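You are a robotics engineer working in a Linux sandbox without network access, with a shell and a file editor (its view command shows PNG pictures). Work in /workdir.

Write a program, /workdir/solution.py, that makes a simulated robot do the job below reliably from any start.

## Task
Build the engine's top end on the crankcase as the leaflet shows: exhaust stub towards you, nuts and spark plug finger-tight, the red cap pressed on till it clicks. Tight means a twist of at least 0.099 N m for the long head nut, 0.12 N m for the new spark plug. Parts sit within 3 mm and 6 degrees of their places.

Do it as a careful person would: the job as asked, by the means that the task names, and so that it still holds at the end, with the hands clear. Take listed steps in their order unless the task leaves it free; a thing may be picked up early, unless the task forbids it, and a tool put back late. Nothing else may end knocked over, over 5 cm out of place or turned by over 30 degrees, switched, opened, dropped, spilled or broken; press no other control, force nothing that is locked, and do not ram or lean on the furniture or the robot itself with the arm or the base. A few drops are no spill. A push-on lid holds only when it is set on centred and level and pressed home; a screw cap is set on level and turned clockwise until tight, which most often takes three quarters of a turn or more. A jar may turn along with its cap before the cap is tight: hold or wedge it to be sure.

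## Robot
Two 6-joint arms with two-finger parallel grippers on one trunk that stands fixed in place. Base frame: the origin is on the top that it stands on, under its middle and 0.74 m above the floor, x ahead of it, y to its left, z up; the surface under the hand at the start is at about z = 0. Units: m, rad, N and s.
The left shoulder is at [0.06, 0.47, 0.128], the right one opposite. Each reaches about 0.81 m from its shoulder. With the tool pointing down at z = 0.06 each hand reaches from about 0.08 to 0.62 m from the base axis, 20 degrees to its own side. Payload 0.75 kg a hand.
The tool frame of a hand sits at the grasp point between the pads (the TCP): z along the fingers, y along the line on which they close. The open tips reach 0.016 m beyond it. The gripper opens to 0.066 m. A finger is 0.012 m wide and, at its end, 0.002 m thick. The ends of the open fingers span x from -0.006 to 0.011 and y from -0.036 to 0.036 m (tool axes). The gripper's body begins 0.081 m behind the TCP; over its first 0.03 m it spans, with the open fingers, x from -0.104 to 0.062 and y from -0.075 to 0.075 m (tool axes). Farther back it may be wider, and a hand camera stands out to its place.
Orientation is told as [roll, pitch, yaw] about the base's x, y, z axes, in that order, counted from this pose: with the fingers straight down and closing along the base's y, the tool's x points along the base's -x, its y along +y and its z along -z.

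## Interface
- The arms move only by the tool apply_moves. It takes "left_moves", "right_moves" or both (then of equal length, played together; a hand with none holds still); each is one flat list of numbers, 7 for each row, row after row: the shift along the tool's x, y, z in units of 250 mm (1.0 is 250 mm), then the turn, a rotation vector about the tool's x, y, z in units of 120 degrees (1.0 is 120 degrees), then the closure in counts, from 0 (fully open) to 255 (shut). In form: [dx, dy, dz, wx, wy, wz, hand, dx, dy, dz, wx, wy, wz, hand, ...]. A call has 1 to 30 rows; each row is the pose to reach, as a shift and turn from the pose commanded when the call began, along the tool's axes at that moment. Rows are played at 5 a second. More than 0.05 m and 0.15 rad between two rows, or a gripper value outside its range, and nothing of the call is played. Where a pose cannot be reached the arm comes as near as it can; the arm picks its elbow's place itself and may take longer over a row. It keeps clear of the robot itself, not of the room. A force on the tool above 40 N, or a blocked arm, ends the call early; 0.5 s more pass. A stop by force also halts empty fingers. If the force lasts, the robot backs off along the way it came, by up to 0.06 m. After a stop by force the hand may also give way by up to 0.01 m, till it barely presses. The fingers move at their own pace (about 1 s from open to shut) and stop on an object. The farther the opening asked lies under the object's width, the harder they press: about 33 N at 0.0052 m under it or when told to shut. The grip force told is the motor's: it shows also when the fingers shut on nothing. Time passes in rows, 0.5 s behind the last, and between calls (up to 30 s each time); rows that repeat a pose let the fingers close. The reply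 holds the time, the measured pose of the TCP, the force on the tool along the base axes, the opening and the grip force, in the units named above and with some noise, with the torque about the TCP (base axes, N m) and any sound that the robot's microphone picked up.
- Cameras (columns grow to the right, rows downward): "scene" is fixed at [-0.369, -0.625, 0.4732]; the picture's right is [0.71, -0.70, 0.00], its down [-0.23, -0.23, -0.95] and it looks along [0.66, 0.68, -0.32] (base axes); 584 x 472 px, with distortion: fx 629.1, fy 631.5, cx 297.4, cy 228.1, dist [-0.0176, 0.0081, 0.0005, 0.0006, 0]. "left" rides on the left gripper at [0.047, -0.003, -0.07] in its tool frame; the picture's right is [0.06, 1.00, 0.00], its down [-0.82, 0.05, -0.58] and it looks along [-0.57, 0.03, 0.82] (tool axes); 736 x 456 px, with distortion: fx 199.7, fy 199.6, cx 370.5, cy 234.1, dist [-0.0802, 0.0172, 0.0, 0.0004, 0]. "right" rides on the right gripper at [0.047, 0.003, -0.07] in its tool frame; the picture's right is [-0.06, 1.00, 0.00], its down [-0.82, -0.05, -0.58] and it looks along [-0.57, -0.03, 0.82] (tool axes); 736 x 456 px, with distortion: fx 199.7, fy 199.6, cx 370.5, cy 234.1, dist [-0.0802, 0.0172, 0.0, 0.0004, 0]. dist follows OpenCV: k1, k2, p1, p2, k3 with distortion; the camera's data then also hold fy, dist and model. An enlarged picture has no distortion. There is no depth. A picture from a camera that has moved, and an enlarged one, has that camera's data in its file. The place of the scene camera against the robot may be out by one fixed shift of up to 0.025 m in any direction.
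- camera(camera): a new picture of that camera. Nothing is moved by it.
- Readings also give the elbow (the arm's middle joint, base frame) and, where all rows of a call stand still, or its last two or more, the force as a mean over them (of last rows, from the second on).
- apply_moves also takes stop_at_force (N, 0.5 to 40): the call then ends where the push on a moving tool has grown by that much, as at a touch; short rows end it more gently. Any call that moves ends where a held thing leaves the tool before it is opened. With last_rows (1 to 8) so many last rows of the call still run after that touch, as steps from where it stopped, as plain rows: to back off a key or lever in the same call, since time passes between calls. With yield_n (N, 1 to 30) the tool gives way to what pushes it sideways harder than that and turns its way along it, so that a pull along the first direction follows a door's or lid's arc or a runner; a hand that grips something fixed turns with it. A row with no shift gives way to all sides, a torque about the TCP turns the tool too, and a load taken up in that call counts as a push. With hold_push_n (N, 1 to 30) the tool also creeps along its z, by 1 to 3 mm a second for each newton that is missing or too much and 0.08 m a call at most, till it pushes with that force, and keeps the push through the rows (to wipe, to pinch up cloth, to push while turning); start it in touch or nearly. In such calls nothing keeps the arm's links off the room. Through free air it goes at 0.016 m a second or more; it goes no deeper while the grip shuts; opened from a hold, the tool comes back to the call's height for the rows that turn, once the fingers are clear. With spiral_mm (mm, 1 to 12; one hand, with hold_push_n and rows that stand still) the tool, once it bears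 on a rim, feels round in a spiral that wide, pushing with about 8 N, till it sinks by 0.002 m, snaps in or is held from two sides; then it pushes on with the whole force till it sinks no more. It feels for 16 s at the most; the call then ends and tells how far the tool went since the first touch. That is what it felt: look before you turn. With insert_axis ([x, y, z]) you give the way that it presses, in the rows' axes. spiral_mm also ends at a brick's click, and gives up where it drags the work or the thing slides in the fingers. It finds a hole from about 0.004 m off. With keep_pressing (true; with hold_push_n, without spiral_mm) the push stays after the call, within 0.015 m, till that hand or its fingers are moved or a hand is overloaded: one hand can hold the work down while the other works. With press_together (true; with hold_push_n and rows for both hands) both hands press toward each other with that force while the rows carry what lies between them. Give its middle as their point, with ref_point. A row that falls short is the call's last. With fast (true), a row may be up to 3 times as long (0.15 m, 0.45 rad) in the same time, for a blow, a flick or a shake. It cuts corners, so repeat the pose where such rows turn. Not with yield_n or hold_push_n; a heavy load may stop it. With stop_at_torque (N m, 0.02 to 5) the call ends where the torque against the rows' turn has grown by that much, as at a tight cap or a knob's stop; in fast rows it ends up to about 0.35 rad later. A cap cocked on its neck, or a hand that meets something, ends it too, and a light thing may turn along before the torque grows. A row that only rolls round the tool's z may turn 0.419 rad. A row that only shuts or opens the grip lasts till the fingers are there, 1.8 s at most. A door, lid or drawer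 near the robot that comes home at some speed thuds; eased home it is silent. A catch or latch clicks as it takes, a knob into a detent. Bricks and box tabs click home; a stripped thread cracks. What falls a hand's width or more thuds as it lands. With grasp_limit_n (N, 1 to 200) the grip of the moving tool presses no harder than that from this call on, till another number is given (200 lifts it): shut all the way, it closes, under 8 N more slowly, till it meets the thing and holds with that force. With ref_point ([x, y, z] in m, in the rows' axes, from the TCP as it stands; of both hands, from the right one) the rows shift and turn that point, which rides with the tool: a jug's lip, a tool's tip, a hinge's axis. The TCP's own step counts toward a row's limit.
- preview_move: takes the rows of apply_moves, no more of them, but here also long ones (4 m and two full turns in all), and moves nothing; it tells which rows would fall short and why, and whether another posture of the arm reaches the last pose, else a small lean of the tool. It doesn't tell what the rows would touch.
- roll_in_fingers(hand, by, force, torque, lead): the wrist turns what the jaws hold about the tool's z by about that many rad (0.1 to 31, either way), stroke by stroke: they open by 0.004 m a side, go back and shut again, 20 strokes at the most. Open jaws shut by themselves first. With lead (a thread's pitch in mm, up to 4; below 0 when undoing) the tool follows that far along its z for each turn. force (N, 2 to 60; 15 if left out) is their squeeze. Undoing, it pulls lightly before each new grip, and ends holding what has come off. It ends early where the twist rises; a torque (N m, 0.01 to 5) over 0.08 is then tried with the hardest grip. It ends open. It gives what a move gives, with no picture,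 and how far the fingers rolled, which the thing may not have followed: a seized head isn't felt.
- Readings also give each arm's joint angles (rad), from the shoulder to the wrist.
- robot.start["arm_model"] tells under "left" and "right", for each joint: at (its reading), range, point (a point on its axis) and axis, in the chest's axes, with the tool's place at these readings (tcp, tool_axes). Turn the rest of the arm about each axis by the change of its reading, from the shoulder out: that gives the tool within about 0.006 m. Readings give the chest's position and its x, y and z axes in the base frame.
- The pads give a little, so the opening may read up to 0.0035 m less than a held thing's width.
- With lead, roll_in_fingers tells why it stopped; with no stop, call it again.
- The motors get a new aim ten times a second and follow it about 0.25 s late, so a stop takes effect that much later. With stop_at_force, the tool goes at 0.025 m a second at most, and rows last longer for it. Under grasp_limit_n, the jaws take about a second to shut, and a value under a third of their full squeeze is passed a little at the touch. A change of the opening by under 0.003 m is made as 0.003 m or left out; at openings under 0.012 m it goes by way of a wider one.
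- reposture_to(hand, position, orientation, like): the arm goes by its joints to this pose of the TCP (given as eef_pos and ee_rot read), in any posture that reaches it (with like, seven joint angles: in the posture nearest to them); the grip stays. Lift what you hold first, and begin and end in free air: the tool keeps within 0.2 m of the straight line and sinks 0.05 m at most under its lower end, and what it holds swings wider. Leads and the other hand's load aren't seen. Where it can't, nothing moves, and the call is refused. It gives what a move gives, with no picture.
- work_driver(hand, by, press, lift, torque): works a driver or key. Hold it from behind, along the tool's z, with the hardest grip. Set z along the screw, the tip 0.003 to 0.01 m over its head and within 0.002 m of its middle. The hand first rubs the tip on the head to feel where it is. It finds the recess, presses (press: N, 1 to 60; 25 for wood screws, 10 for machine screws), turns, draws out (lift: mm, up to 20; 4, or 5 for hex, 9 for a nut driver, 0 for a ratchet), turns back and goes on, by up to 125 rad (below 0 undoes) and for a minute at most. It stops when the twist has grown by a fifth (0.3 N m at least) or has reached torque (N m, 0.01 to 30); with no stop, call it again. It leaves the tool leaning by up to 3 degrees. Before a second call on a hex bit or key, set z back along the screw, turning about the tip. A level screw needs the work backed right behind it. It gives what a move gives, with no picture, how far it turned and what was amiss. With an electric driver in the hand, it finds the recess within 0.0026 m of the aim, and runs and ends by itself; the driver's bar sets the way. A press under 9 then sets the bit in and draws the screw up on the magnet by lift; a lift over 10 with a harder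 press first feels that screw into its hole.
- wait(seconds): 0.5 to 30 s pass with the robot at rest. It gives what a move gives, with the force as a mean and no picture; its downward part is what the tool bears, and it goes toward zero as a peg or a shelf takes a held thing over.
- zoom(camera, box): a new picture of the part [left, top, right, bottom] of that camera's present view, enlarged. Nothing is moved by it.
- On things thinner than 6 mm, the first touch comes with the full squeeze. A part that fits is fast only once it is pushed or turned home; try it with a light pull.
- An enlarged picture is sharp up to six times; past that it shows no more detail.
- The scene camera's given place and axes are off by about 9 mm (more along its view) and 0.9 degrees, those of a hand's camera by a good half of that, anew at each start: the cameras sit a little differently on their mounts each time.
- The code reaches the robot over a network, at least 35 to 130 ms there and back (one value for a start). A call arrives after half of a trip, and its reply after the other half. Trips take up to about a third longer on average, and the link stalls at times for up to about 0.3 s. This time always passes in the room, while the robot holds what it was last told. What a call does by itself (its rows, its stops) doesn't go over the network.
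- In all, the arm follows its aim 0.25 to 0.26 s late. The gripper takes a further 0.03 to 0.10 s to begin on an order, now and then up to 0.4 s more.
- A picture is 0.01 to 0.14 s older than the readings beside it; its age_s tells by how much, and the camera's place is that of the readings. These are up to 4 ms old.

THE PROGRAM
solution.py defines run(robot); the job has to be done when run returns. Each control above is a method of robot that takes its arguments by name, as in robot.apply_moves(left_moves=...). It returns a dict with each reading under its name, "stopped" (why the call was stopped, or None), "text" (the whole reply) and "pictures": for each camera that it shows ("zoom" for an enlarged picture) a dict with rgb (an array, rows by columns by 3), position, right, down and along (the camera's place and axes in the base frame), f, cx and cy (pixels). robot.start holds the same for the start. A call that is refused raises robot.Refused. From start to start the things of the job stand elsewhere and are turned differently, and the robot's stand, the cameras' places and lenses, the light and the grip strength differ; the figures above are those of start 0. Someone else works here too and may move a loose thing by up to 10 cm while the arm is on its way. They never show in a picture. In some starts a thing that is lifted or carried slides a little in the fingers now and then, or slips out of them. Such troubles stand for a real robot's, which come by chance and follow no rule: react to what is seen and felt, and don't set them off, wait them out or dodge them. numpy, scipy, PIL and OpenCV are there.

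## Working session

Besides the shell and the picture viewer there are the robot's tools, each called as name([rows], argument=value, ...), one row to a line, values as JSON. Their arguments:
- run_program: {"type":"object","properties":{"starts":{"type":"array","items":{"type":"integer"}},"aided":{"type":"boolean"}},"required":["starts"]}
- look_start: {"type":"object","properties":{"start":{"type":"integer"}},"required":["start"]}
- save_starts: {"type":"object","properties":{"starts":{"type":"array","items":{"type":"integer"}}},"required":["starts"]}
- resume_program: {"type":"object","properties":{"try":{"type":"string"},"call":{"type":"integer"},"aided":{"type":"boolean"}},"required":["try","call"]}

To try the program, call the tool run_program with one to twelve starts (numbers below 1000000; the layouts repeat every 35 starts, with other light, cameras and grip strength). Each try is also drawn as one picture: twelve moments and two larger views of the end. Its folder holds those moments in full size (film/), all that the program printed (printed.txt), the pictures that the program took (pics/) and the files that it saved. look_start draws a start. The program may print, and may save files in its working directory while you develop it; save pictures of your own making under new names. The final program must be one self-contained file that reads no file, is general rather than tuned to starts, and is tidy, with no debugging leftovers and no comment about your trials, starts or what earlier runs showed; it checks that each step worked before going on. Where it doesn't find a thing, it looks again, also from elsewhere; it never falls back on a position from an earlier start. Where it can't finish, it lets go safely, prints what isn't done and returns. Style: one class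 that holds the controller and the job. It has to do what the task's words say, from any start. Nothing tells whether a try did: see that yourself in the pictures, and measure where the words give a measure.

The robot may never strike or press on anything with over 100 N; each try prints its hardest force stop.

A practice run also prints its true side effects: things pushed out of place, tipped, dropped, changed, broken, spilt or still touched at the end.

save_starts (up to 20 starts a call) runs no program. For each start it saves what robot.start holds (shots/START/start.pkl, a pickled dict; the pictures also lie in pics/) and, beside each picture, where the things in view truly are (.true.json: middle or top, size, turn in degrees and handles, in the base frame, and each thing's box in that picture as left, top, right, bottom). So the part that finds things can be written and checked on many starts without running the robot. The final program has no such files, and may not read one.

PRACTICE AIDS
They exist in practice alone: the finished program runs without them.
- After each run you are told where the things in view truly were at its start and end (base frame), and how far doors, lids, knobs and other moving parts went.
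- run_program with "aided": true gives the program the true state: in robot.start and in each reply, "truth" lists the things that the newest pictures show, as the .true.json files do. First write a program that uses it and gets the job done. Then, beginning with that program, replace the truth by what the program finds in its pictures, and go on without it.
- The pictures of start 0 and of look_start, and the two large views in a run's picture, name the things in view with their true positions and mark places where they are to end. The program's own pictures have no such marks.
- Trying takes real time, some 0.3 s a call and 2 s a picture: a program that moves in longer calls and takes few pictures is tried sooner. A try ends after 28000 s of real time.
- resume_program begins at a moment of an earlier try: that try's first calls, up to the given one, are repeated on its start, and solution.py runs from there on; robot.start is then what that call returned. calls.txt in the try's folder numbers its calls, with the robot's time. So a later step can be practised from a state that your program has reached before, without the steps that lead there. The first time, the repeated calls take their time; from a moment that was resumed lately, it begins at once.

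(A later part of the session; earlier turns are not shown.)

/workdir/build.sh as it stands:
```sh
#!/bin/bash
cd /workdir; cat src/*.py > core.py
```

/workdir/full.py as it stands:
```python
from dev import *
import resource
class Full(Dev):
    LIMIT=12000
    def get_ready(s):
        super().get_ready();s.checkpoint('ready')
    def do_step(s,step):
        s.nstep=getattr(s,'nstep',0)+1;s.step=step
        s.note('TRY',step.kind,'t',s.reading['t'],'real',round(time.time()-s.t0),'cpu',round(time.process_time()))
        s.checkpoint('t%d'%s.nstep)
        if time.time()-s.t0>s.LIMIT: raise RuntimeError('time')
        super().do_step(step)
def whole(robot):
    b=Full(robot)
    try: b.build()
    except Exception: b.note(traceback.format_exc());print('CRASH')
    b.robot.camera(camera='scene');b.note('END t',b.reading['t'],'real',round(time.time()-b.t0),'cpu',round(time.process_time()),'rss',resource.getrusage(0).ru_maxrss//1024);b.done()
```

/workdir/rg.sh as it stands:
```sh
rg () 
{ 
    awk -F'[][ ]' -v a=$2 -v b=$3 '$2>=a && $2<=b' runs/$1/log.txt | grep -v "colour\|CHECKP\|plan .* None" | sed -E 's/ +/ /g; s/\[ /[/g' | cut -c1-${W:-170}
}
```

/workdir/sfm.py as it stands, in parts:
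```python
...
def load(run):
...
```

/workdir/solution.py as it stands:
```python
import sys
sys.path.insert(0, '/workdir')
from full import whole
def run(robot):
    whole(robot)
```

run_program(starts=[516,525,526,527,528,530,532,534,536,537], aided=true)

```text
start 516: the program ran to its end; ended at 2510 s after 1575 calls; force stops 3, the hardest at 40 N; side effects: none; picture: runs/050_start516/film.png
truly, at the start (base frame, m): grey base gasket middle [0.289, 0.526, 0.016], turned -57.0 degrees; copper head gasket middle [0.406, 0.529, 0.016], turned -85.0 degrees; black cylinder barrel middle [0.419, 0.343, 0.035], turned 139.0 degrees; finned cylinder head middle [0.193, 0.341, 0.015], turned 58.0 degrees; hollow dowel middle [0.222, 0.184, 0.005], turned -90.0 degrees; thick washer middle [0.308, 0.038, 0.021], turned -90.0 degrees; hollow dowel middle [0.186, -0.036, 0.007], turned -133.0 degrees; thick washer middle [0.308, -0.006, 0.021], turned -90.0 degrees; thick washer middle [0.308, -0.05, 0.021], turned -90.0 degrees; hollow dowel middle [0.191, 0.107, 0.007], turned -64.0 degrees; thick washer middle [0.308, -0.094, 0.021], turned -90.0 degrees; long head nut middle [0.354, -0.124, 0.011], turned -90.0 degrees; long head nut middle [0.484, -0.026, 0.007], turned 109.0 degrees; long head nut middle [0.272, -0.188, 0.007], turned 157.0 degrees; long head nut middle [0.097, -0.073, 0.007], turned -58.0 degrees; new spark plug middle [0.404, 0.091, 0.01], turned -103.0 degrees
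truly, at the end (base frame, m): grey base gasket middle [0.295, 0.17, 0.069], turned 0.0 degrees; copper head gasket middle [0.296, 0.17, 0.14], turned 90.0 degrees; black cylinder barrel middle [0.28, 0.17, 0.104], turned -90.0 degrees; finned cylinder head middle [0.295, 0.17, 0.156], turned -90.0 degrees; thick washer middle [0.267, 0.142, 0.16], turned 133.0 degrees; hollow dowel middle [0.267, 0.198, 0.068], turned -176.0 degrees; thick washer middle [0.323, 0.142, 0.16], turned 112.0 degrees; hollow dowel middle [0.323, 0.142, 0.139], turned 152.0 degrees; thick washer middle [0.267, 0.198, 0.16], turned -112.0 degrees; long head nut middle [0.267, 0.198, 0.174], turned -139.0 degrees; long head nut middle [0.323, 0.142, 0.174], turned 41.0 degrees; long head nut middle [0.323, 0.198, 0.174], turned -146.0 degrees; long head nut middle [0.267, 0.142, 0.174], turned -36.0 degrees; new spark plug middle [0.295, 0.17, 0.193], turned 98.0 degrees; red plug cap middle [0.295, 0.17, 0.223], turned 90.0 degrees; flange nut middle [0.295, -0.47, 0.093], turned -90.0 degrees
Trying again: the nut slipped out of the fingers.
Trying again: the nut slipped out of the fingers.
The top end is built. Twists at the wrist in N m: nut 0.22, nut 0.21, nut 0.22, nut 0.23, plug 0.32.

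start 525: the program ran to its end; ended at 2313 s after 1449 calls; force stops 1, the hardest at 40 N; side effects: none; picture: runs/050_start525/film.png
truly, at the start (base frame, m): grey base gasket middle [0.278, 0.267, 0.016], turned -87.0 degrees; copper head gasket middle [0.417, 0.292, 0.016], turned -96.0 degrees; black cylinder barrel middle [0.407, 0.161, 0.035], turned -60.0 degrees; finned cylinder head middle [0.221, 0.113, 0.015], turned 30.0 degrees; hollow dowel middle [0.28, -0.286, 0.016], turned -11.0 degrees; thick washer middle [0.308, -0.162, 0.021], turned -90.0 degrees; hollow dowel middle [0.507, -0.248, 0.007], turned -25.0 degrees; thick washer middle [0.308, -0.206, 0.021], turned -90.0 degrees; hollow dowel middle [0.149, -0.197, 0.007], turned 147.0 degrees; thick washer middle [0.308, -0.25, 0.021], turned -90.0 degrees; hollow dowel middle [0.365, 0.035, 0.007], turned -58.0 degrees; thick washer middle [0.308, -0.294, 0.021], turned -90.0 degrees; long head nut middle [0.196, -0.006, 0.007], turned 144.0 degrees; long head nut middle [0.416, -0.022, 0.007], turned -150.0 degrees; long head nut middle [0.418, -0.271, 0.016], turned -54.0 degrees; long head nut middle [0.494, -0.027, 0.007], turned 122.0 degrees
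truly, at the end (base frame, m): grey base gasket middle [0.295, -0.029, 0.069], turned -180.0 degrees; copper head gasket middle [0.296, -0.029, 0.14], turned -180.0 degrees; black cylinder barrel middle [0.28, -0.03, 0.104], turned -90.0 degrees; finned cylinder head middle [0.295, -0.029, 0.156], turned -90.0 degrees; thick washer middle [0.267, -0.058, 0.16], turned 44.0 degrees; thick washer middle [0.323, -0.002, 0.16], turned -112.0 degrees; thick washer middle [0.267, -0.002, 0.16], turned -92.0 degrees; thick washer middle [0.323, -0.058, 0.16], turned -23.0 degrees; long head nut middle [0.267, -0.058, 0.174], turned 55.0 degrees; long head nut middle [0.323, -0.058, 0.174], turned 46.0 degrees; long head nut middle [0.323, -0.002, 0.174], turned -135.0 degrees; long head nut middle [0.267, -0.002, 0.174], turned 129.0 degrees; new spark plug middle [0.295, -0.029, 0.193], turned -17.0 degrees; red plug cap middle [0.295, -0.029, 0.223], turned -76.0 degrees; new shoe middle [0.255, -0.482, 0.014], turned -90.0 degrees; flange nut middle [0.295, -0.67, 0.093], turned -90.0 degrees
The top end is built. Twists at the wrist in N m: nut 0.21, nut 0.21, nut 0.32, nut 0.22, plug 0.26.

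start 526: the program ran to its end; ended at 2381 s after 1565 calls; force stops 2, the hardest at 40 N; side effects: none; picture: runs/050_start526/film.png
truly, at the start (base frame, m): grey base gasket middle [0.207, 0.34, 0.016], turned -94.0 degrees; copper head gasket middle [0.391, 0.396, 0.016], turned -121.0 degrees; black cylinder barrel middle [0.374, 0.252, 0.035], turned -179.0 degrees; finned cylinder head middle [0.106, 0.041, 0.015], turned -88.0 degrees; hollow dowel middle [0.173, 0.039, 0.007], turned 158.0 degrees; thick washer middle [0.305, -0.052, 0.021], turned -87.0 degrees; hollow dowel middle [0.411, 0.043, 0.007], turned 113.0 degrees; thick washer middle [0.308, -0.096, 0.021], turned -87.0 degrees; hollow dowel middle [0.416, 0.072, 0.007], turned -134.0 degrees; thick washer middle [0.31, -0.14, 0.021], turned -87.0 degrees; hollow dowel middle [0.216, 0.119, 0.007], turned -67.0 degrees; thick washer middle [0.313, -0.184, 0.021], turned -87.0 degrees; long head nut middle [0.225, -0.278, 0.007], turned -103.0 degrees; long head nut middle [0.305, -0.247, 0.007], turned -85.0 degrees; long head nut middle [0.246, -0.105, 0.016], turned 106.0 degrees; long head nut middle [0.571, -0.106, 0.007], turned -101.0 degrees
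truly, at the end (base frame, m): grey base gasket middle [0.295, 0.07, 0.069], turned 0.0 degrees; copper head gasket middle [0.294, 0.07, 0.14], turned 180.0 degrees; black cylinder barrel middle [0.28, 0.07, 0.104], turned -90.0 degrees; finned cylinder head middle [0.294, 0.07, 0.156], turned -90.0 degrees; hollow dowel middle [0.267, 0.098, 0.068], turned 53.0 degrees; hollow dowel middle [0.267, 0.098, 0.139], turned -147.0 degrees; thick washer middle [0.267, 0.042, 0.16], turned 19.0 degrees; long head nut middle [0.323, 0.098, 0.174], turned -75.0 degrees; long head nut middle [0.323, 0.042, 0.174], turned -108.0 degrees; long head nut middle [0.267, 0.098, 0.174], turned 97.0 degrees; long head nut middle [0.267, 0.042, 0.174], turned -27.0 degrees; new spark plug middle [0.294, 0.07, 0.193], turned -28.0 degrees; red plug cap middle [0.294, 0.07, 0.223], turned -133.0 degrees; flange nut middle [0.295, -0.57, 0.093], turned -90.0 degrees; clutch bell middle [0.295, -0.57, 0.061], turned -90.0 degrees; burnt shoe middle [0.276, -0.568, 0.049], turned 90.0 degrees
Trying again: the head gasket slipped out of the fingers.
Trying again: the washer does not go on.
Trying again: the nut is no longer where it was.
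The top end is built. Twists at the wrist in N m: nut 0.22, nut 0.21, nut 0.26, nut 0.28, plug 0.44.

start 527: the program ran to its end; ended at 2318 s after 1470 calls; force stops 4, the hardest at 40 N; side effects: none; picture: runs/050_start527/film.png
truly, at the start (base frame, m): grey base gasket middle [0.242, 0.283, 0.016], turned -103.0 degrees; copper head gasket middle [0.431, 0.3, 0.016], turned -122.0 degrees; black cylinder barrel middle [0.405, 0.149, 0.035], turned -91.0 degrees; finned cylinder head middle [0.184, 0.169, 0.015], turned 81.0 degrees; hollow dowel middle [0.209, 0.035, 0.007], turned 163.0 degrees; thick washer middle [0.333, -0.17, 0.021], turned -80.0 degrees; hollow dowel middle [0.449, -0.243, 0.016], turned 91.0 degrees; thick washer middle [0.341, -0.213, 0.021], turned -80.0 degrees; hollow dowel middle [0.454, -0.202, 0.016], turned 147.0 degrees; thick washer middle [0.349, -0.257, 0.021], turned -80.0 degrees; hollow dowel middle [0.364, 0.076, 0.007], turned 157.0 degrees; thick washer middle [0.357, -0.3, 0.021], turned -80.0 degrees; long head nut middle [0.141, -0.055, 0.007], turned 96.0 degrees; long head nut middle [0.148, 0.023, 0.007], turned -53.0 degrees; long head nut middle [0.406, 0.019, 0.007], turned -21.0 degrees; long head nut middle [0.186, -0.143, 0.007], turned 96.0 degrees
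truly, at the end (base frame, m): grey base gasket middle [0.295, -0.03, 0.069], turned 180.0 degrees; copper head gasket middle [0.295, -0.031, 0.14], turned 90.0 degrees; black cylinder barrel middle [0.28, -0.03, 0.104], turned -90.0 degrees; finned cylinder head middle [0.294, -0.03, 0.156], turned 90.0 degrees; thick washer middle [0.267, -0.002, 0.16], turned -48.0 degrees; hollow dowel middle [0.323, -0.058, 0.068], turned -40.0 degrees; thick washer middle [0.267, -0.058, 0.16], turned 21.0 degrees; hollow dowel middle [0.323, -0.058, 0.139], turned -157.0 degrees; thick washer middle [0.322, -0.058, 0.16], turned -114.0 degrees; hollow dowel middle [0.267, -0.002, 0.068], turned -76.0 degrees; thick washer middle [0.323, -0.002, 0.16], turned 22.0 degrees; long head nut middle [0.323, -0.058, 0.174], turned -91.0 degrees; long head nut middle [0.267, -0.002, 0.174], turned -33.0 degrees; long head nut middle [0.323, -0.002, 0.174], turned -44.0 degrees; long head nut middle [0.267, -0.058, 0.174], turned 23.0 degrees; new spark plug middle [0.294, -0.03, 0.193], turned 9.0 degrees
The top end is built. Twists at the wrist in N m: nut 0.22, nut 0.19, nut 0.23, nut 0.23, plug 0.52.

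start 528: the program ran to its end; ended at 2604 s after 1624 calls; force stops 2, the hardest at 40 N; side effects: none; picture: runs/050_start528/film.png
truly, at the start (base frame, m): grey base gasket middle [0.221, 0.3, 0.016], turned -88.0 degrees; copper head gasket middle [0.391, 0.375, 0.016], turned -72.0 degrees; black cylinder barrel middle [0.168, 0.183, 0.035], turned -107.0 degrees; finned cylinder head middle [0.155, -0.024, 0.015], turned 94.0 degrees; hollow dowel middle [0.167, -0.112, 0.007], turned -35.0 degrees; thick washer middle [0.308, -0.112, 0.021], turned -90.0 degrees; hollow dowel middle [0.24, 0.069, 0.015], turned -32.0 degrees; thick washer middle [0.308, -0.156, 0.021], turned -90.0 degrees; hollow dowel middle [0.452, -0.001, 0.007], turned 144.0 degrees; thick washer middle [0.308, -0.2, 0.021], turned -90.0 degrees; hollow dowel middle [0.329, -0.068, 0.007], turned 108.0 degrees; thick washer middle [0.308, -0.244, 0.021], turned -90.0 degrees; long head nut middle [0.451, 0.208, 0.007], turned 25.0 degrees; long head nut middle [0.432, 0.042, 0.007], turned 147.0 degrees; long head nut middle [0.18, -0.235, 0.007], turned -162.0 degrees; long head nut middle [0.55, -0.154, 0.007], turned -172.0 degrees
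truly, at the end (base frame, m): grey base gasket middle [0.294, 0.02, 0.069], turned 0.0 degrees; copper head gasket middle [0.295, 0.02, 0.14], turned 0.0 degrees; black cylinder barrel middle [0.28, 0.02, 0.104], turned -90.0 degrees; finned cylinder head middle [0.295, 0.019, 0.156], turned 90.0 degrees; thick washer middle [0.266, -0.008, 0.16], turned 68.0 degrees; thick washer middle [0.267, 0.048, 0.16], turned -91.0 degrees; hollow dowel middle [0.267, 0.048, 0.139], turned 151.0 degrees; thick washer middle [0.323, 0.048, 0.16], turned 156.0 degrees; thick washer middle [0.323, -0.008, 0.16], turned -114.0 degrees; long head nut middle [0.323, -0.008, 0.174], turned -22.0 degrees; long head nut middle [0.267, -0.008, 0.174], turned -74.0 degrees; long head nut middle [0.323, 0.048, 0.174], turned -128.0 degrees; long head nut middle [0.267, 0.048, 0.174], turned -127.0 degrees; new spark plug middle [0.295, 0.019, 0.193], turned -35.0 degrees; red plug cap middle [0.295, 0.019, 0.223], turned -94.0 degrees; flange nut middle [0.295, -0.62, 0.093], turned -90.0 degrees
Trying again: the dowel is no longer where it was.
Trying again: the fingers missed the nut.
The top end is built. Twists at the wrist in N m: nut 0.27, nut 0.26, nut 0.24, nut 0.28, plug 0.28.

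start 530: the program ran to its end; ended at 2143 s after 1441 calls; force stops 6, the hardest at 40 N; side effects: none; picture: runs/050_start530/film.png
truly, at the start (base frame, m): grey base gasket middle [0.182, 0.284, 0.016], turned -107.0 degrees; copper head gasket middle [0.421, 0.228, 0.016], turned -111.0 degrees; black cylinder barrel middle [0.401, 0.103, 0.035], turned -105.0 degrees; finned cylinder head middle [0.187, 0.123, 0.015], turned -40.0 degrees; hollow dowel middle [0.16, -0.117, 0.007], turned 100.0 degrees; thick washer middle [0.308, -0.162, 0.021], turned -90.0 degrees; hollow dowel middle [0.367, -0.105, 0.007], turned 53.0 degrees; thick washer middle [0.308, -0.206, 0.021], turned -90.0 degrees; hollow dowel middle [0.17, -0.362, 0.007], turned -39.0 degrees; thick washer middle [0.308, -0.25, 0.021], turned -90.0 degrees; thick washer middle [0.308, -0.294, 0.021], turned -90.0 degrees; long head nut middle [0.238, -0.277, 0.016], turned -179.0 degrees; long head nut middle [0.279, 0.129, 0.007], turned 102.0 degrees; long head nut middle [0.327, -0.384, 0.007], turned 30.0 degrees; long head nut middle [0.539, -0.241, 0.007], turned 87.0 degrees; new spark plug middle [0.489, 0.09, 0.01], turned 42.0 degrees
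truly, at the end (base frame, m): grey base gasket middle [0.295, -0.03, 0.069], turned 90.0 degrees; copper head gasket middle [0.296, -0.03, 0.14], turned 90.0 degrees; black cylinder barrel middle [0.28, -0.03, 0.104], turned -90.0 degrees; finned cylinder head middle [0.295, -0.029, 0.156], turned -90.0 degrees; thick washer middle [0.267, -0.058, 0.16], turned 44.0 degrees; hollow dowel middle [0.267, -0.002, 0.139], turned -108.0 degrees; thick washer middle [0.323, -0.002, 0.16], turned -112.0 degrees; thick washer middle [0.267, -0.002, 0.16], turned -91.0 degrees; thick washer middle [0.323, -0.058, 0.16], turned -23.0 degrees; long head nut middle [0.323, -0.058, 0.174], turned -72.0 degrees; long head nut middle [0.323, -0.002, 0.174], turned 65.0 degrees; long head nut middle [0.267, -0.002, 0.174], turned -3.0 degrees; long head nut middle [0.267, -0.058, 0.174], turned 52.0 degrees; new spark plug middle [0.295, -0.029, 0.193], turned -170.0 degrees; red plug cap middle [0.295, -0.029, 0.223], turned -103.0 degrees; new shoe middle [0.255, -0.482, 0.014], turned -90.0 degrees
Trying again: the nut is no longer where it was.
The top end is built. Twists at the wrist in N m: nut 0.23, nut 0.21, nut 0.23, nut 0.21, plug 0.59.

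start 532: the program ran to its end; ended at 2169 s after 1467 calls; force stops 2, the hardest at 40 N; side effects: none; picture: runs/050_start532/film.png
truly, at the start (base frame, m): grey base gasket middle [0.269, 0.378, 0.016], turned -72.0 degrees; copper head gasket middle [0.383, 0.326, 0.016], turned -109.0 degrees; black cylinder barrel middle [0.332, 0.194, 0.035], turned -19.0 degrees; finned cylinder head middle [0.085, 0.183, 0.015], turned -136.0 degrees; hollow dowel middle [0.143, 0.044, 0.007], turned -40.0 degrees; thick washer middle [0.258, -0.112, 0.021], turned -90.0 degrees; hollow dowel middle [0.421, -0.111, 0.007], turned 91.0 degrees; thick washer middle [0.258, -0.156, 0.021], turned -90.0 degrees; hollow dowel middle [0.399, -0.035, 0.007], turned 27.0 degrees; thick washer middle [0.258, -0.2, 0.021], turned -90.0 degrees; hollow dowel middle [0.448, -0.165, 0.007], turned 97.0 degrees; thick washer middle [0.258, -0.244, 0.021], turned -90.0 degrees; long head nut middle [0.318, -0.274, 0.007], turned -77.0 degrees; long head nut middle [0.143, -0.007, 0.007], turned -158.0 degrees; long head nut middle [0.184, 0.133, 0.007], turned -168.0 degrees; long head nut middle [0.319, -0.332, 0.007], turned 61.0 degrees
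truly, at the end (base frame, m): grey base gasket middle [0.245, 0.02, 0.069], turned 0.0 degrees; copper head gasket middle [0.245, 0.019, 0.14], turned -1.0 degrees; black cylinder barrel middle [0.23, 0.02, 0.104], turned -90.0 degrees; finned cylinder head middle [0.244, 0.021, 0.156], turned 90.0 degrees; hollow dowel middle [0.217, 0.048, 0.139], turned 167.0 degrees; thick washer middle [0.273, 0.048, 0.16], turned 21.0 degrees; hollow dowel middle [0.217, 0.048, 0.069], turned 6.0 degrees; thick washer middle [0.217, 0.048, 0.16], turned -116.0 degrees; long head nut middle [0.217, -0.008, 0.174], turned -23.0 degrees; long head nut middle [0.217, 0.048, 0.174], turned 176.0 degrees; long head nut middle [0.273, -0.008, 0.174], turned 106.0 degrees; long head nut middle [0.273, 0.048, 0.174], turned -148.0 degrees; new spark plug middle [0.244, 0.021, 0.193], turned 68.0 degrees; red plug cap middle [0.244, 0.021, 0.223], turned -157.0 degrees; flange nut middle [0.245, -0.62, 0.093], turned -90.0 degrees; blue shoe spring middle [0.248, -0.593, 0.059], turned 175.0 degrees
The top end is built. Twists at the wrist in N m: nut 0.23, nut 0.22, nut 0.26, nut 0.23, plug 0.21.

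start 534: the program ran to its end; ended at 2271 s after 1500 calls; force stops 1, the hardest at 40 N; side effects: none; picture: runs/050_start534/film.png
truly, at the start (base frame, m): grey base gasket middle [0.177, 0.316, 0.016], turned -104.0 degrees; copper head gasket middle [0.436, 0.272, 0.016], turned -61.0 degrees; black cylinder barrel middle [0.44, -0.037, 0.035], turned -164.0 degrees; finned cylinder head middle [0.437, 0.116, 0.015], turned 84.0 degrees; hollow dowel middle [0.497, -0.263, 0.007], turned -160.0 degrees; thick washer middle [0.308, -0.162, 0.021], turned -90.0 degrees; thick washer middle [0.308, -0.206, 0.021], turned -90.0 degrees; hollow dowel middle [0.473, -0.126, 0.007], turned 9.0 degrees; thick washer middle [0.308, -0.25, 0.021], turned -90.0 degrees; hollow dowel middle [0.5, -0.317, 0.007], turned 8.0 degrees; thick washer middle [0.308, -0.294, 0.021], turned -90.0 degrees; long head nut middle [0.272, -0.352, 0.007], turned -152.0 degrees; long head nut middle [0.254, 0.138, 0.007], turned 36.0 degrees; long head nut middle [0.225, -0.01, 0.007], turned -163.0 degrees; long head nut middle [0.132, -0.091, 0.007], turned -41.0 degrees; new spark plug middle [0.227, -0.12, 0.01], turned 59.0 degrees
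truly, at the end (base frame, m): grey base gasket middle [0.294, -0.029, 0.069], turned 0.0 degrees; copper head gasket middle [0.295, -0.03, 0.14], turned 179.0 degrees; black cylinder barrel middle [0.28, -0.03, 0.104], turned -90.0 degrees; finned cylinder head middle [0.295, -0.031, 0.156], turned 90.0 degrees; thick washer middle [0.267, -0.058, 0.16], turned 49.0 degrees; thick washer middle [0.323, -0.002, 0.16], turned -136.0 degrees; thick washer middle [0.267, -0.002, 0.16], turned -91.0 degrees; thick washer middle [0.323, -0.058, 0.16], turned -24.0 degrees; long head nut middle [0.323, -0.002, 0.174], turned -146.0 degrees; long head nut middle [0.267, -0.002, 0.174], turned 40.0 degrees; long head nut middle [0.323, -0.058, 0.174], turned -73.0 degrees; long head nut middle [0.267, -0.058, 0.174], turned 52.0 degrees; new spark plug middle [0.295, -0.031, 0.193], turned -123.0 degrees; red plug cap middle [0.295, -0.031, 0.223], turned -142.0 degrees; new shoe middle [0.255, -0.482, 0.014], turned -90.0 degrees; flange nut middle [0.295, -0.67, 0.093], turned -90.0 degrees
Trying again: the head gasket slipped out of the fingers.
The top end is built. Twists at the wrist in N m: nut 0.24, nut 0.21, nut 0.23, nut 0.24, plug 0.47.

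start 536: the program ran to its end; ended at 2136 s after 1430 calls; force stops 2, the hardest at 40 N; side effects: none; picture: runs/050_start536/film.png
truly, at the start (base frame, m): grey base gasket middle [0.192, 0.304, 0.016], turned -76.0 degrees; copper head gasket middle [0.363, 0.289, 0.016], turned -84.0 degrees; black cylinder barrel middle [0.411, 0.159, 0.035], turned -173.0 degrees; finned cylinder head middle [0.208, 0.17, 0.015], turned 165.0 degrees; hollow dowel middle [0.28, -0.357, 0.007], turned -135.0 degrees; thick washer middle [0.31, -0.16, 0.021], turned -89.0 degrees; hollow dowel middle [0.112, -0.234, 0.007], turned -161.0 degrees; thick washer middle [0.31, -0.204, 0.021], turned -89.0 degrees; hollow dowel middle [0.092, -0.14, 0.007], turned 36.0 degrees; thick washer middle [0.311, -0.248, 0.021], turned -89.0 degrees; hollow dowel middle [0.336, 0.077, 0.007], turned -94.0 degrees; thick washer middle [0.312, -0.292, 0.021], turned -89.0 degrees; long head nut middle [0.13, -0.117, 0.007], turned 36.0 degrees; long head nut middle [0.333, 0.121, 0.007], turned -57.0 degrees; long head nut middle [0.316, 0.043, 0.015], turned 61.0 degrees; long head nut middle [0.187, -0.285, 0.007], turned -96.0 degrees
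truly, at the end (base frame, m): grey base gasket middle [0.295, -0.03, 0.069], turned -180.0 degrees; copper head gasket middle [0.296, -0.029, 0.14], turned 180.0 degrees; black cylinder barrel middle [0.28, -0.03, 0.104], turned -90.0 degrees; finned cylinder head middle [0.294, -0.029, 0.156], turned 90.0 degrees; thick washer middle [0.267, -0.058, 0.16], turned 44.0 degrees; thick washer middle [0.323, -0.002, 0.16], turned -117.0 degrees; thick washer middle [0.267, -0.002, 0.16], turned -91.0 degrees; thick washer middle [0.323, -0.058, 0.16], turned -24.0 degrees; long head nut middle [0.323, -0.002, 0.174], turned -143.0 degrees; long head nut middle [0.323, -0.058, 0.174], turned 44.0 degrees; long head nut middle [0.267, -0.002, 0.174], turned -18.0 degrees; long head nut middle [0.267, -0.058, 0.174], turned 52.0 degrees; new spark plug middle [0.294, -0.029, 0.193], turned 68.0 degrees; red plug cap middle [0.294, -0.029, 0.223], turned -70.0 degrees; new shoe middle [0.255, -0.482, 0.014], turned -90.0 degrees; flange nut middle [0.295, -0.67, 0.093], turned -90.0 degrees
The top end is built. Twists at the wrist in N m: nut 0.23, nut 0.24, nut 0.22, nut 0.22, plug 0.29.

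start 537: the program ran to its end; ended at 2284 s after 1452 calls; force stops 6, the hardest at 45 N; side effects: none; picture: runs/050_start537/film.png
truly, at the start (base frame, m): grey base gasket middle [0.188, 0.284, 0.016], turned -91.0 degrees; copper head gasket middle [0.398, 0.297, 0.016], turned -73.0 degrees; black cylinder barrel middle [0.342, 0.065, 0.035], turned 45.0 degrees; finned cylinder head middle [0.339, 0.19, 0.015], turned -91.0 degrees; thick washer middle [0.258, -0.162, 0.021], turned -90.0 degrees; hollow dowel middle [0.102, -0.02, 0.007], turned -177.0 degrees; thick washer middle [0.258, -0.206, 0.021], turned -90.0 degrees; hollow dowel middle [0.06, -0.156, 0.007], turned 81.0 degrees; thick washer middle [0.258, -0.25, 0.021], turned -90.0 degrees; hollow dowel middle [-0.001, -0.157, 0.007], turned -59.0 degrees; thick washer middle [0.258, -0.294, 0.021], turned -90.0 degrees; long head nut middle [0.436, 0.011, 0.007], turned -113.0 degrees; long head nut middle [0.207, -0.311, 0.016], turned -62.0 degrees; long head nut middle [0.135, -0.26, 0.007], turned -91.0 degrees; long head nut middle [0.447, -0.258, 0.007], turned 5.0 degrees; new spark plug middle [0.172, -0.113, 0.013], turned 123.0 degrees
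truly, at the end (base frame, m): grey base gasket middle [0.245, -0.03, 0.069], turned 0.0 degrees; copper head gasket middle [0.245, -0.03, 0.14], turned 180.0 degrees; black cylinder barrel middle [0.23, -0.03, 0.104], turned -90.0 degrees; finned cylinder head middle [0.245, -0.03, 0.156], turned 90.0 degrees; thick washer middle [0.273, -0.002, 0.16], turned 45.0 degrees; thick washer middle [0.217, -0.057, 0.16], turned -18.0 degrees; thick washer middle [0.217, -0.002, 0.16], turned -89.0 degrees; thick washer middle [0.273, -0.058, 0.16], turned -24.0 degrees; long head nut middle [0.217, -0.002, 0.174], turned 56.0 degrees; long head nut middle [0.273, -0.058, 0.174], turned 132.0 degrees; long head nut middle [0.273, -0.002, 0.174], turned -71.0 degrees; long head nut middle [0.217, -0.058, 0.174], turned -87.0 degrees; new spark plug middle [0.245, -0.03, 0.193], turned -144.0 degrees; red plug cap middle [0.245, -0.03, 0.223], turned -133.0 degrees; flange nut middle [0.245, -0.67, 0.093], turned -90.0 degrees; new shoe middle [0.309, -0.482, 0.014], turned -90.0 degrees
The top end is built. Twists at the wrist in N m: nut 0.22, nut 0.25, nut 0.25, nut 0.25, plug 0.25.
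```

```bash
cd /workdir && python judge.py 050
```

```text
516 L26 OK [0.22, 0.21, 0.22, 0.23, 0.32] ['t 2510.2 real 3234 cpu 186 rss 320'] 
      12@666/p197 nut slipped out of fingers  | 12@765/p230 nut slipped out of fingers  
525 L0 OK [0.21, 0.21, 0.32, 0.22, 0.26] ['t 2312.6 real 3178 cpu 180 rss 325'] 
526 L1 OK [0.22, 0.21, 0.26, 0.28, 0.44] ['t 2380.8 real 3315 cpu 171 rss 312'] 
      6@421/p120 head gasket slipped out of fingers  | 8@611/p173 washer does not go on  | 15@1214/p292 nut is no longer where it was  
527 L2 ('BAD', [(17, 'plug cap', 'none')]) [0.22, 0.19, 0.23, 0.23, 0.52] ['t 2318.2 real 3194 cpu 167 rss 349'] 
528 L3 OK [0.27, 0.26, 0.24, 0.28, 0.28] ['t 2604.0 real 3337 cpu 215 rss 317'] 
      5@463/p136 dowel is no longer where it was  | 14@1090/p284 fingers missed nut  
530 L5 OK [0.23, 0.21, 0.23, 0.21, 0.59] ['t 2142.4 real 3020 cpu 141 rss 326'] 
      12@609/p178 nut is no longer where it was  
532 L7 OK [0.23, 0.22, 0.26, 0.23, 0.21] ['t 2168.6 real 3059 cpu 158 rss 343'] 
534 L9 OK [0.24, 0.21, 0.23, 0.24, 0.47] ['t 2270.5 real 3239 cpu 172 rss 320'] 
      6@461/p126 head gasket slipped out of fingers  
536 L11 OK [0.23, 0.24, 0.22, 0.22, 0.29] ['t 2136.1 real 2919 cpu 163 rss 316'] 
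537 L12 OK [0.22, 0.25, 0.25, 0.25, 0.25] ['t 2283.7 real 3073 cpu 167 rss 328'] 
```

```bash
cd /workdir && ls runs/050_start527/film; source rg.sh; W=150 rg 050_start527 1400 1500 | grep -v "^\S* \S* plan" | tail -25; grep -i "click\|snap" runs/050_start527/calls_full.txt | cut -c1-250 | tail -3; python - <<'EOF'
import pickle
C=pickle.load(open('/workdir/runs/050_start527/calls.pkl','rb'))
for c in C[-120:]:
    for t in c['reply'].get('truth',[]):
        if 'cap' in t['name']: print(c['n'],t['centre'],t.get('tilt'))
EOF
```

```text
00_0s.png
01_50s.png
02_113s.png
03_233s.png
04_358s.png
05_560s.png
06_807s.png
07_999s.png
08_1234s.png
09_1612s.png
10_1986s.png
11_2318s.png
[1414 p309] closed 0.0154 [0.2 -0.1 1. 0.1 24.2 2.3]
[1418 p310] look cap [0.21, 0.09, 0.18, 0.2] [0. -0. -0. -14. -0. -0.2]
[1419 p310] settled 0 [-1.3 0.5 -0.9 3.5 -4.2 1.4]
[1420 p310] pressed 1.5 [0. -0.2 2.3] [-0.3, -6.8, 11.4] 
[1426 p311] examine cap [0.17, 0.22, 0.16, 0.17, 0.84] False [0.1367 -0.12 0.0106]
[1429 p312] look cap [0.78] [1.1 -1.9 -0.3 -5.1 -0. -14.4]
[1431 p313] look cap [0.68] [-0. 1.1 0.8 14. -0.2 9.4]
[1433 p313] settled 2 [0.5 -0.3 0.4 6.2 -1.2 2.6]
[1438 p313] settled 4 [0.3 -0.8 -0.2 -2.4 -3.8 -4.1]
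[1439 p314] look cap [0.69] [-0.6 0. -0.6 10.2 -0.1 6.6]
[1440 p314] closed 0.0156 [0.9 0.3 -0.1 0.9 -7.8 -4.6]
[1443 p315] look cap [0.55, 0.33, 0.44, 0.34] [0.4 -0.9 -0.6 23.1 -37.9 0.2]
[1444 p316] studs 0.42 [-3.1 -0.5 0. -0.6 0.1 -2.2]
[1449 p316] settled 3 [-1.1 -0.3 -0.6 -4.6 0.9 0.8]
[1450 p317] look cap [0.67, 0.54, 0.65, 0.55] [-0.2 0.5 -1.5 -23.9 48. 0.1]
[1451 p318] studs 0.25 [2. -1. 0.1 -0.3 0.9 -5.4]
[1456 p318] settled 5 [0.2 -0.2 -0.3 -5. -4.9 0.2]
[1457 p318] lowered [-0.5 -0.2 0.5] [1.4, 10.3, 6.0]
[1458 p318] pressed 6 [0.5 0.2 0.2] [-2.3, 0.6, 14.1] 
[1459 p318] pressed 14 [0.2 0.1 -0.2] [2.8, 10.1, 21.2] snap
[1463 p319] studs 0.4 [-1.5 -0.6 0.3 -0.2 0.9 -0.4]
[1464 p320] look cap [0.67, 0.59] [0.1 -0.2 -0.7 -4.1 9.7 -0. ]
[1464 p320] over seat cap True 0.3
[1470 p320] END t 2318.2 real 3194 cpu 167 rss 349
[1470 p320] done
1459 apply_moves {} 2304.5 ['heard: snap', 'stops so far: 4, the hardest at 40 N']
```

View /workdir/runs/050_start527/film.png

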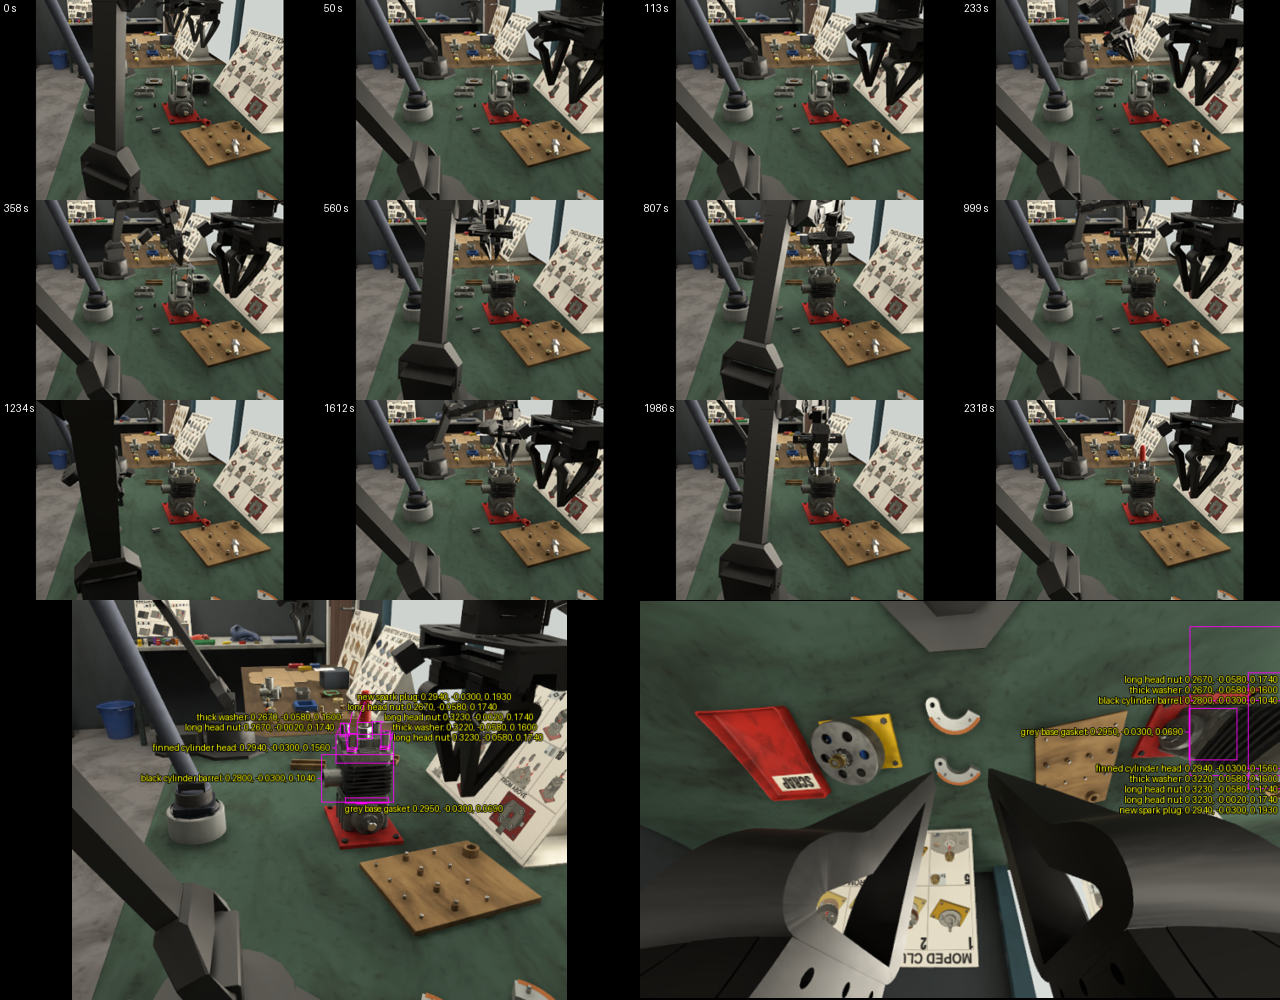

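```bash
cd /workdir && ./build.sh && python strip.py && cp final.py solution.py && cp final.py backup/final_051.py && grep -n "open(\|import \|note(\|show(" solution.py | head -20
```

```text
lines 2433 longest 132 classes ['EngineBuilder']
unknown set()
unknown attrs set()
2:from types import SimpleNamespace as Record
4:import cv2
5:import numpy as np
6:import scipy.sparse.linalg
7:from scipy import sparse
8:from scipy.spatial.transform import Rotation
```

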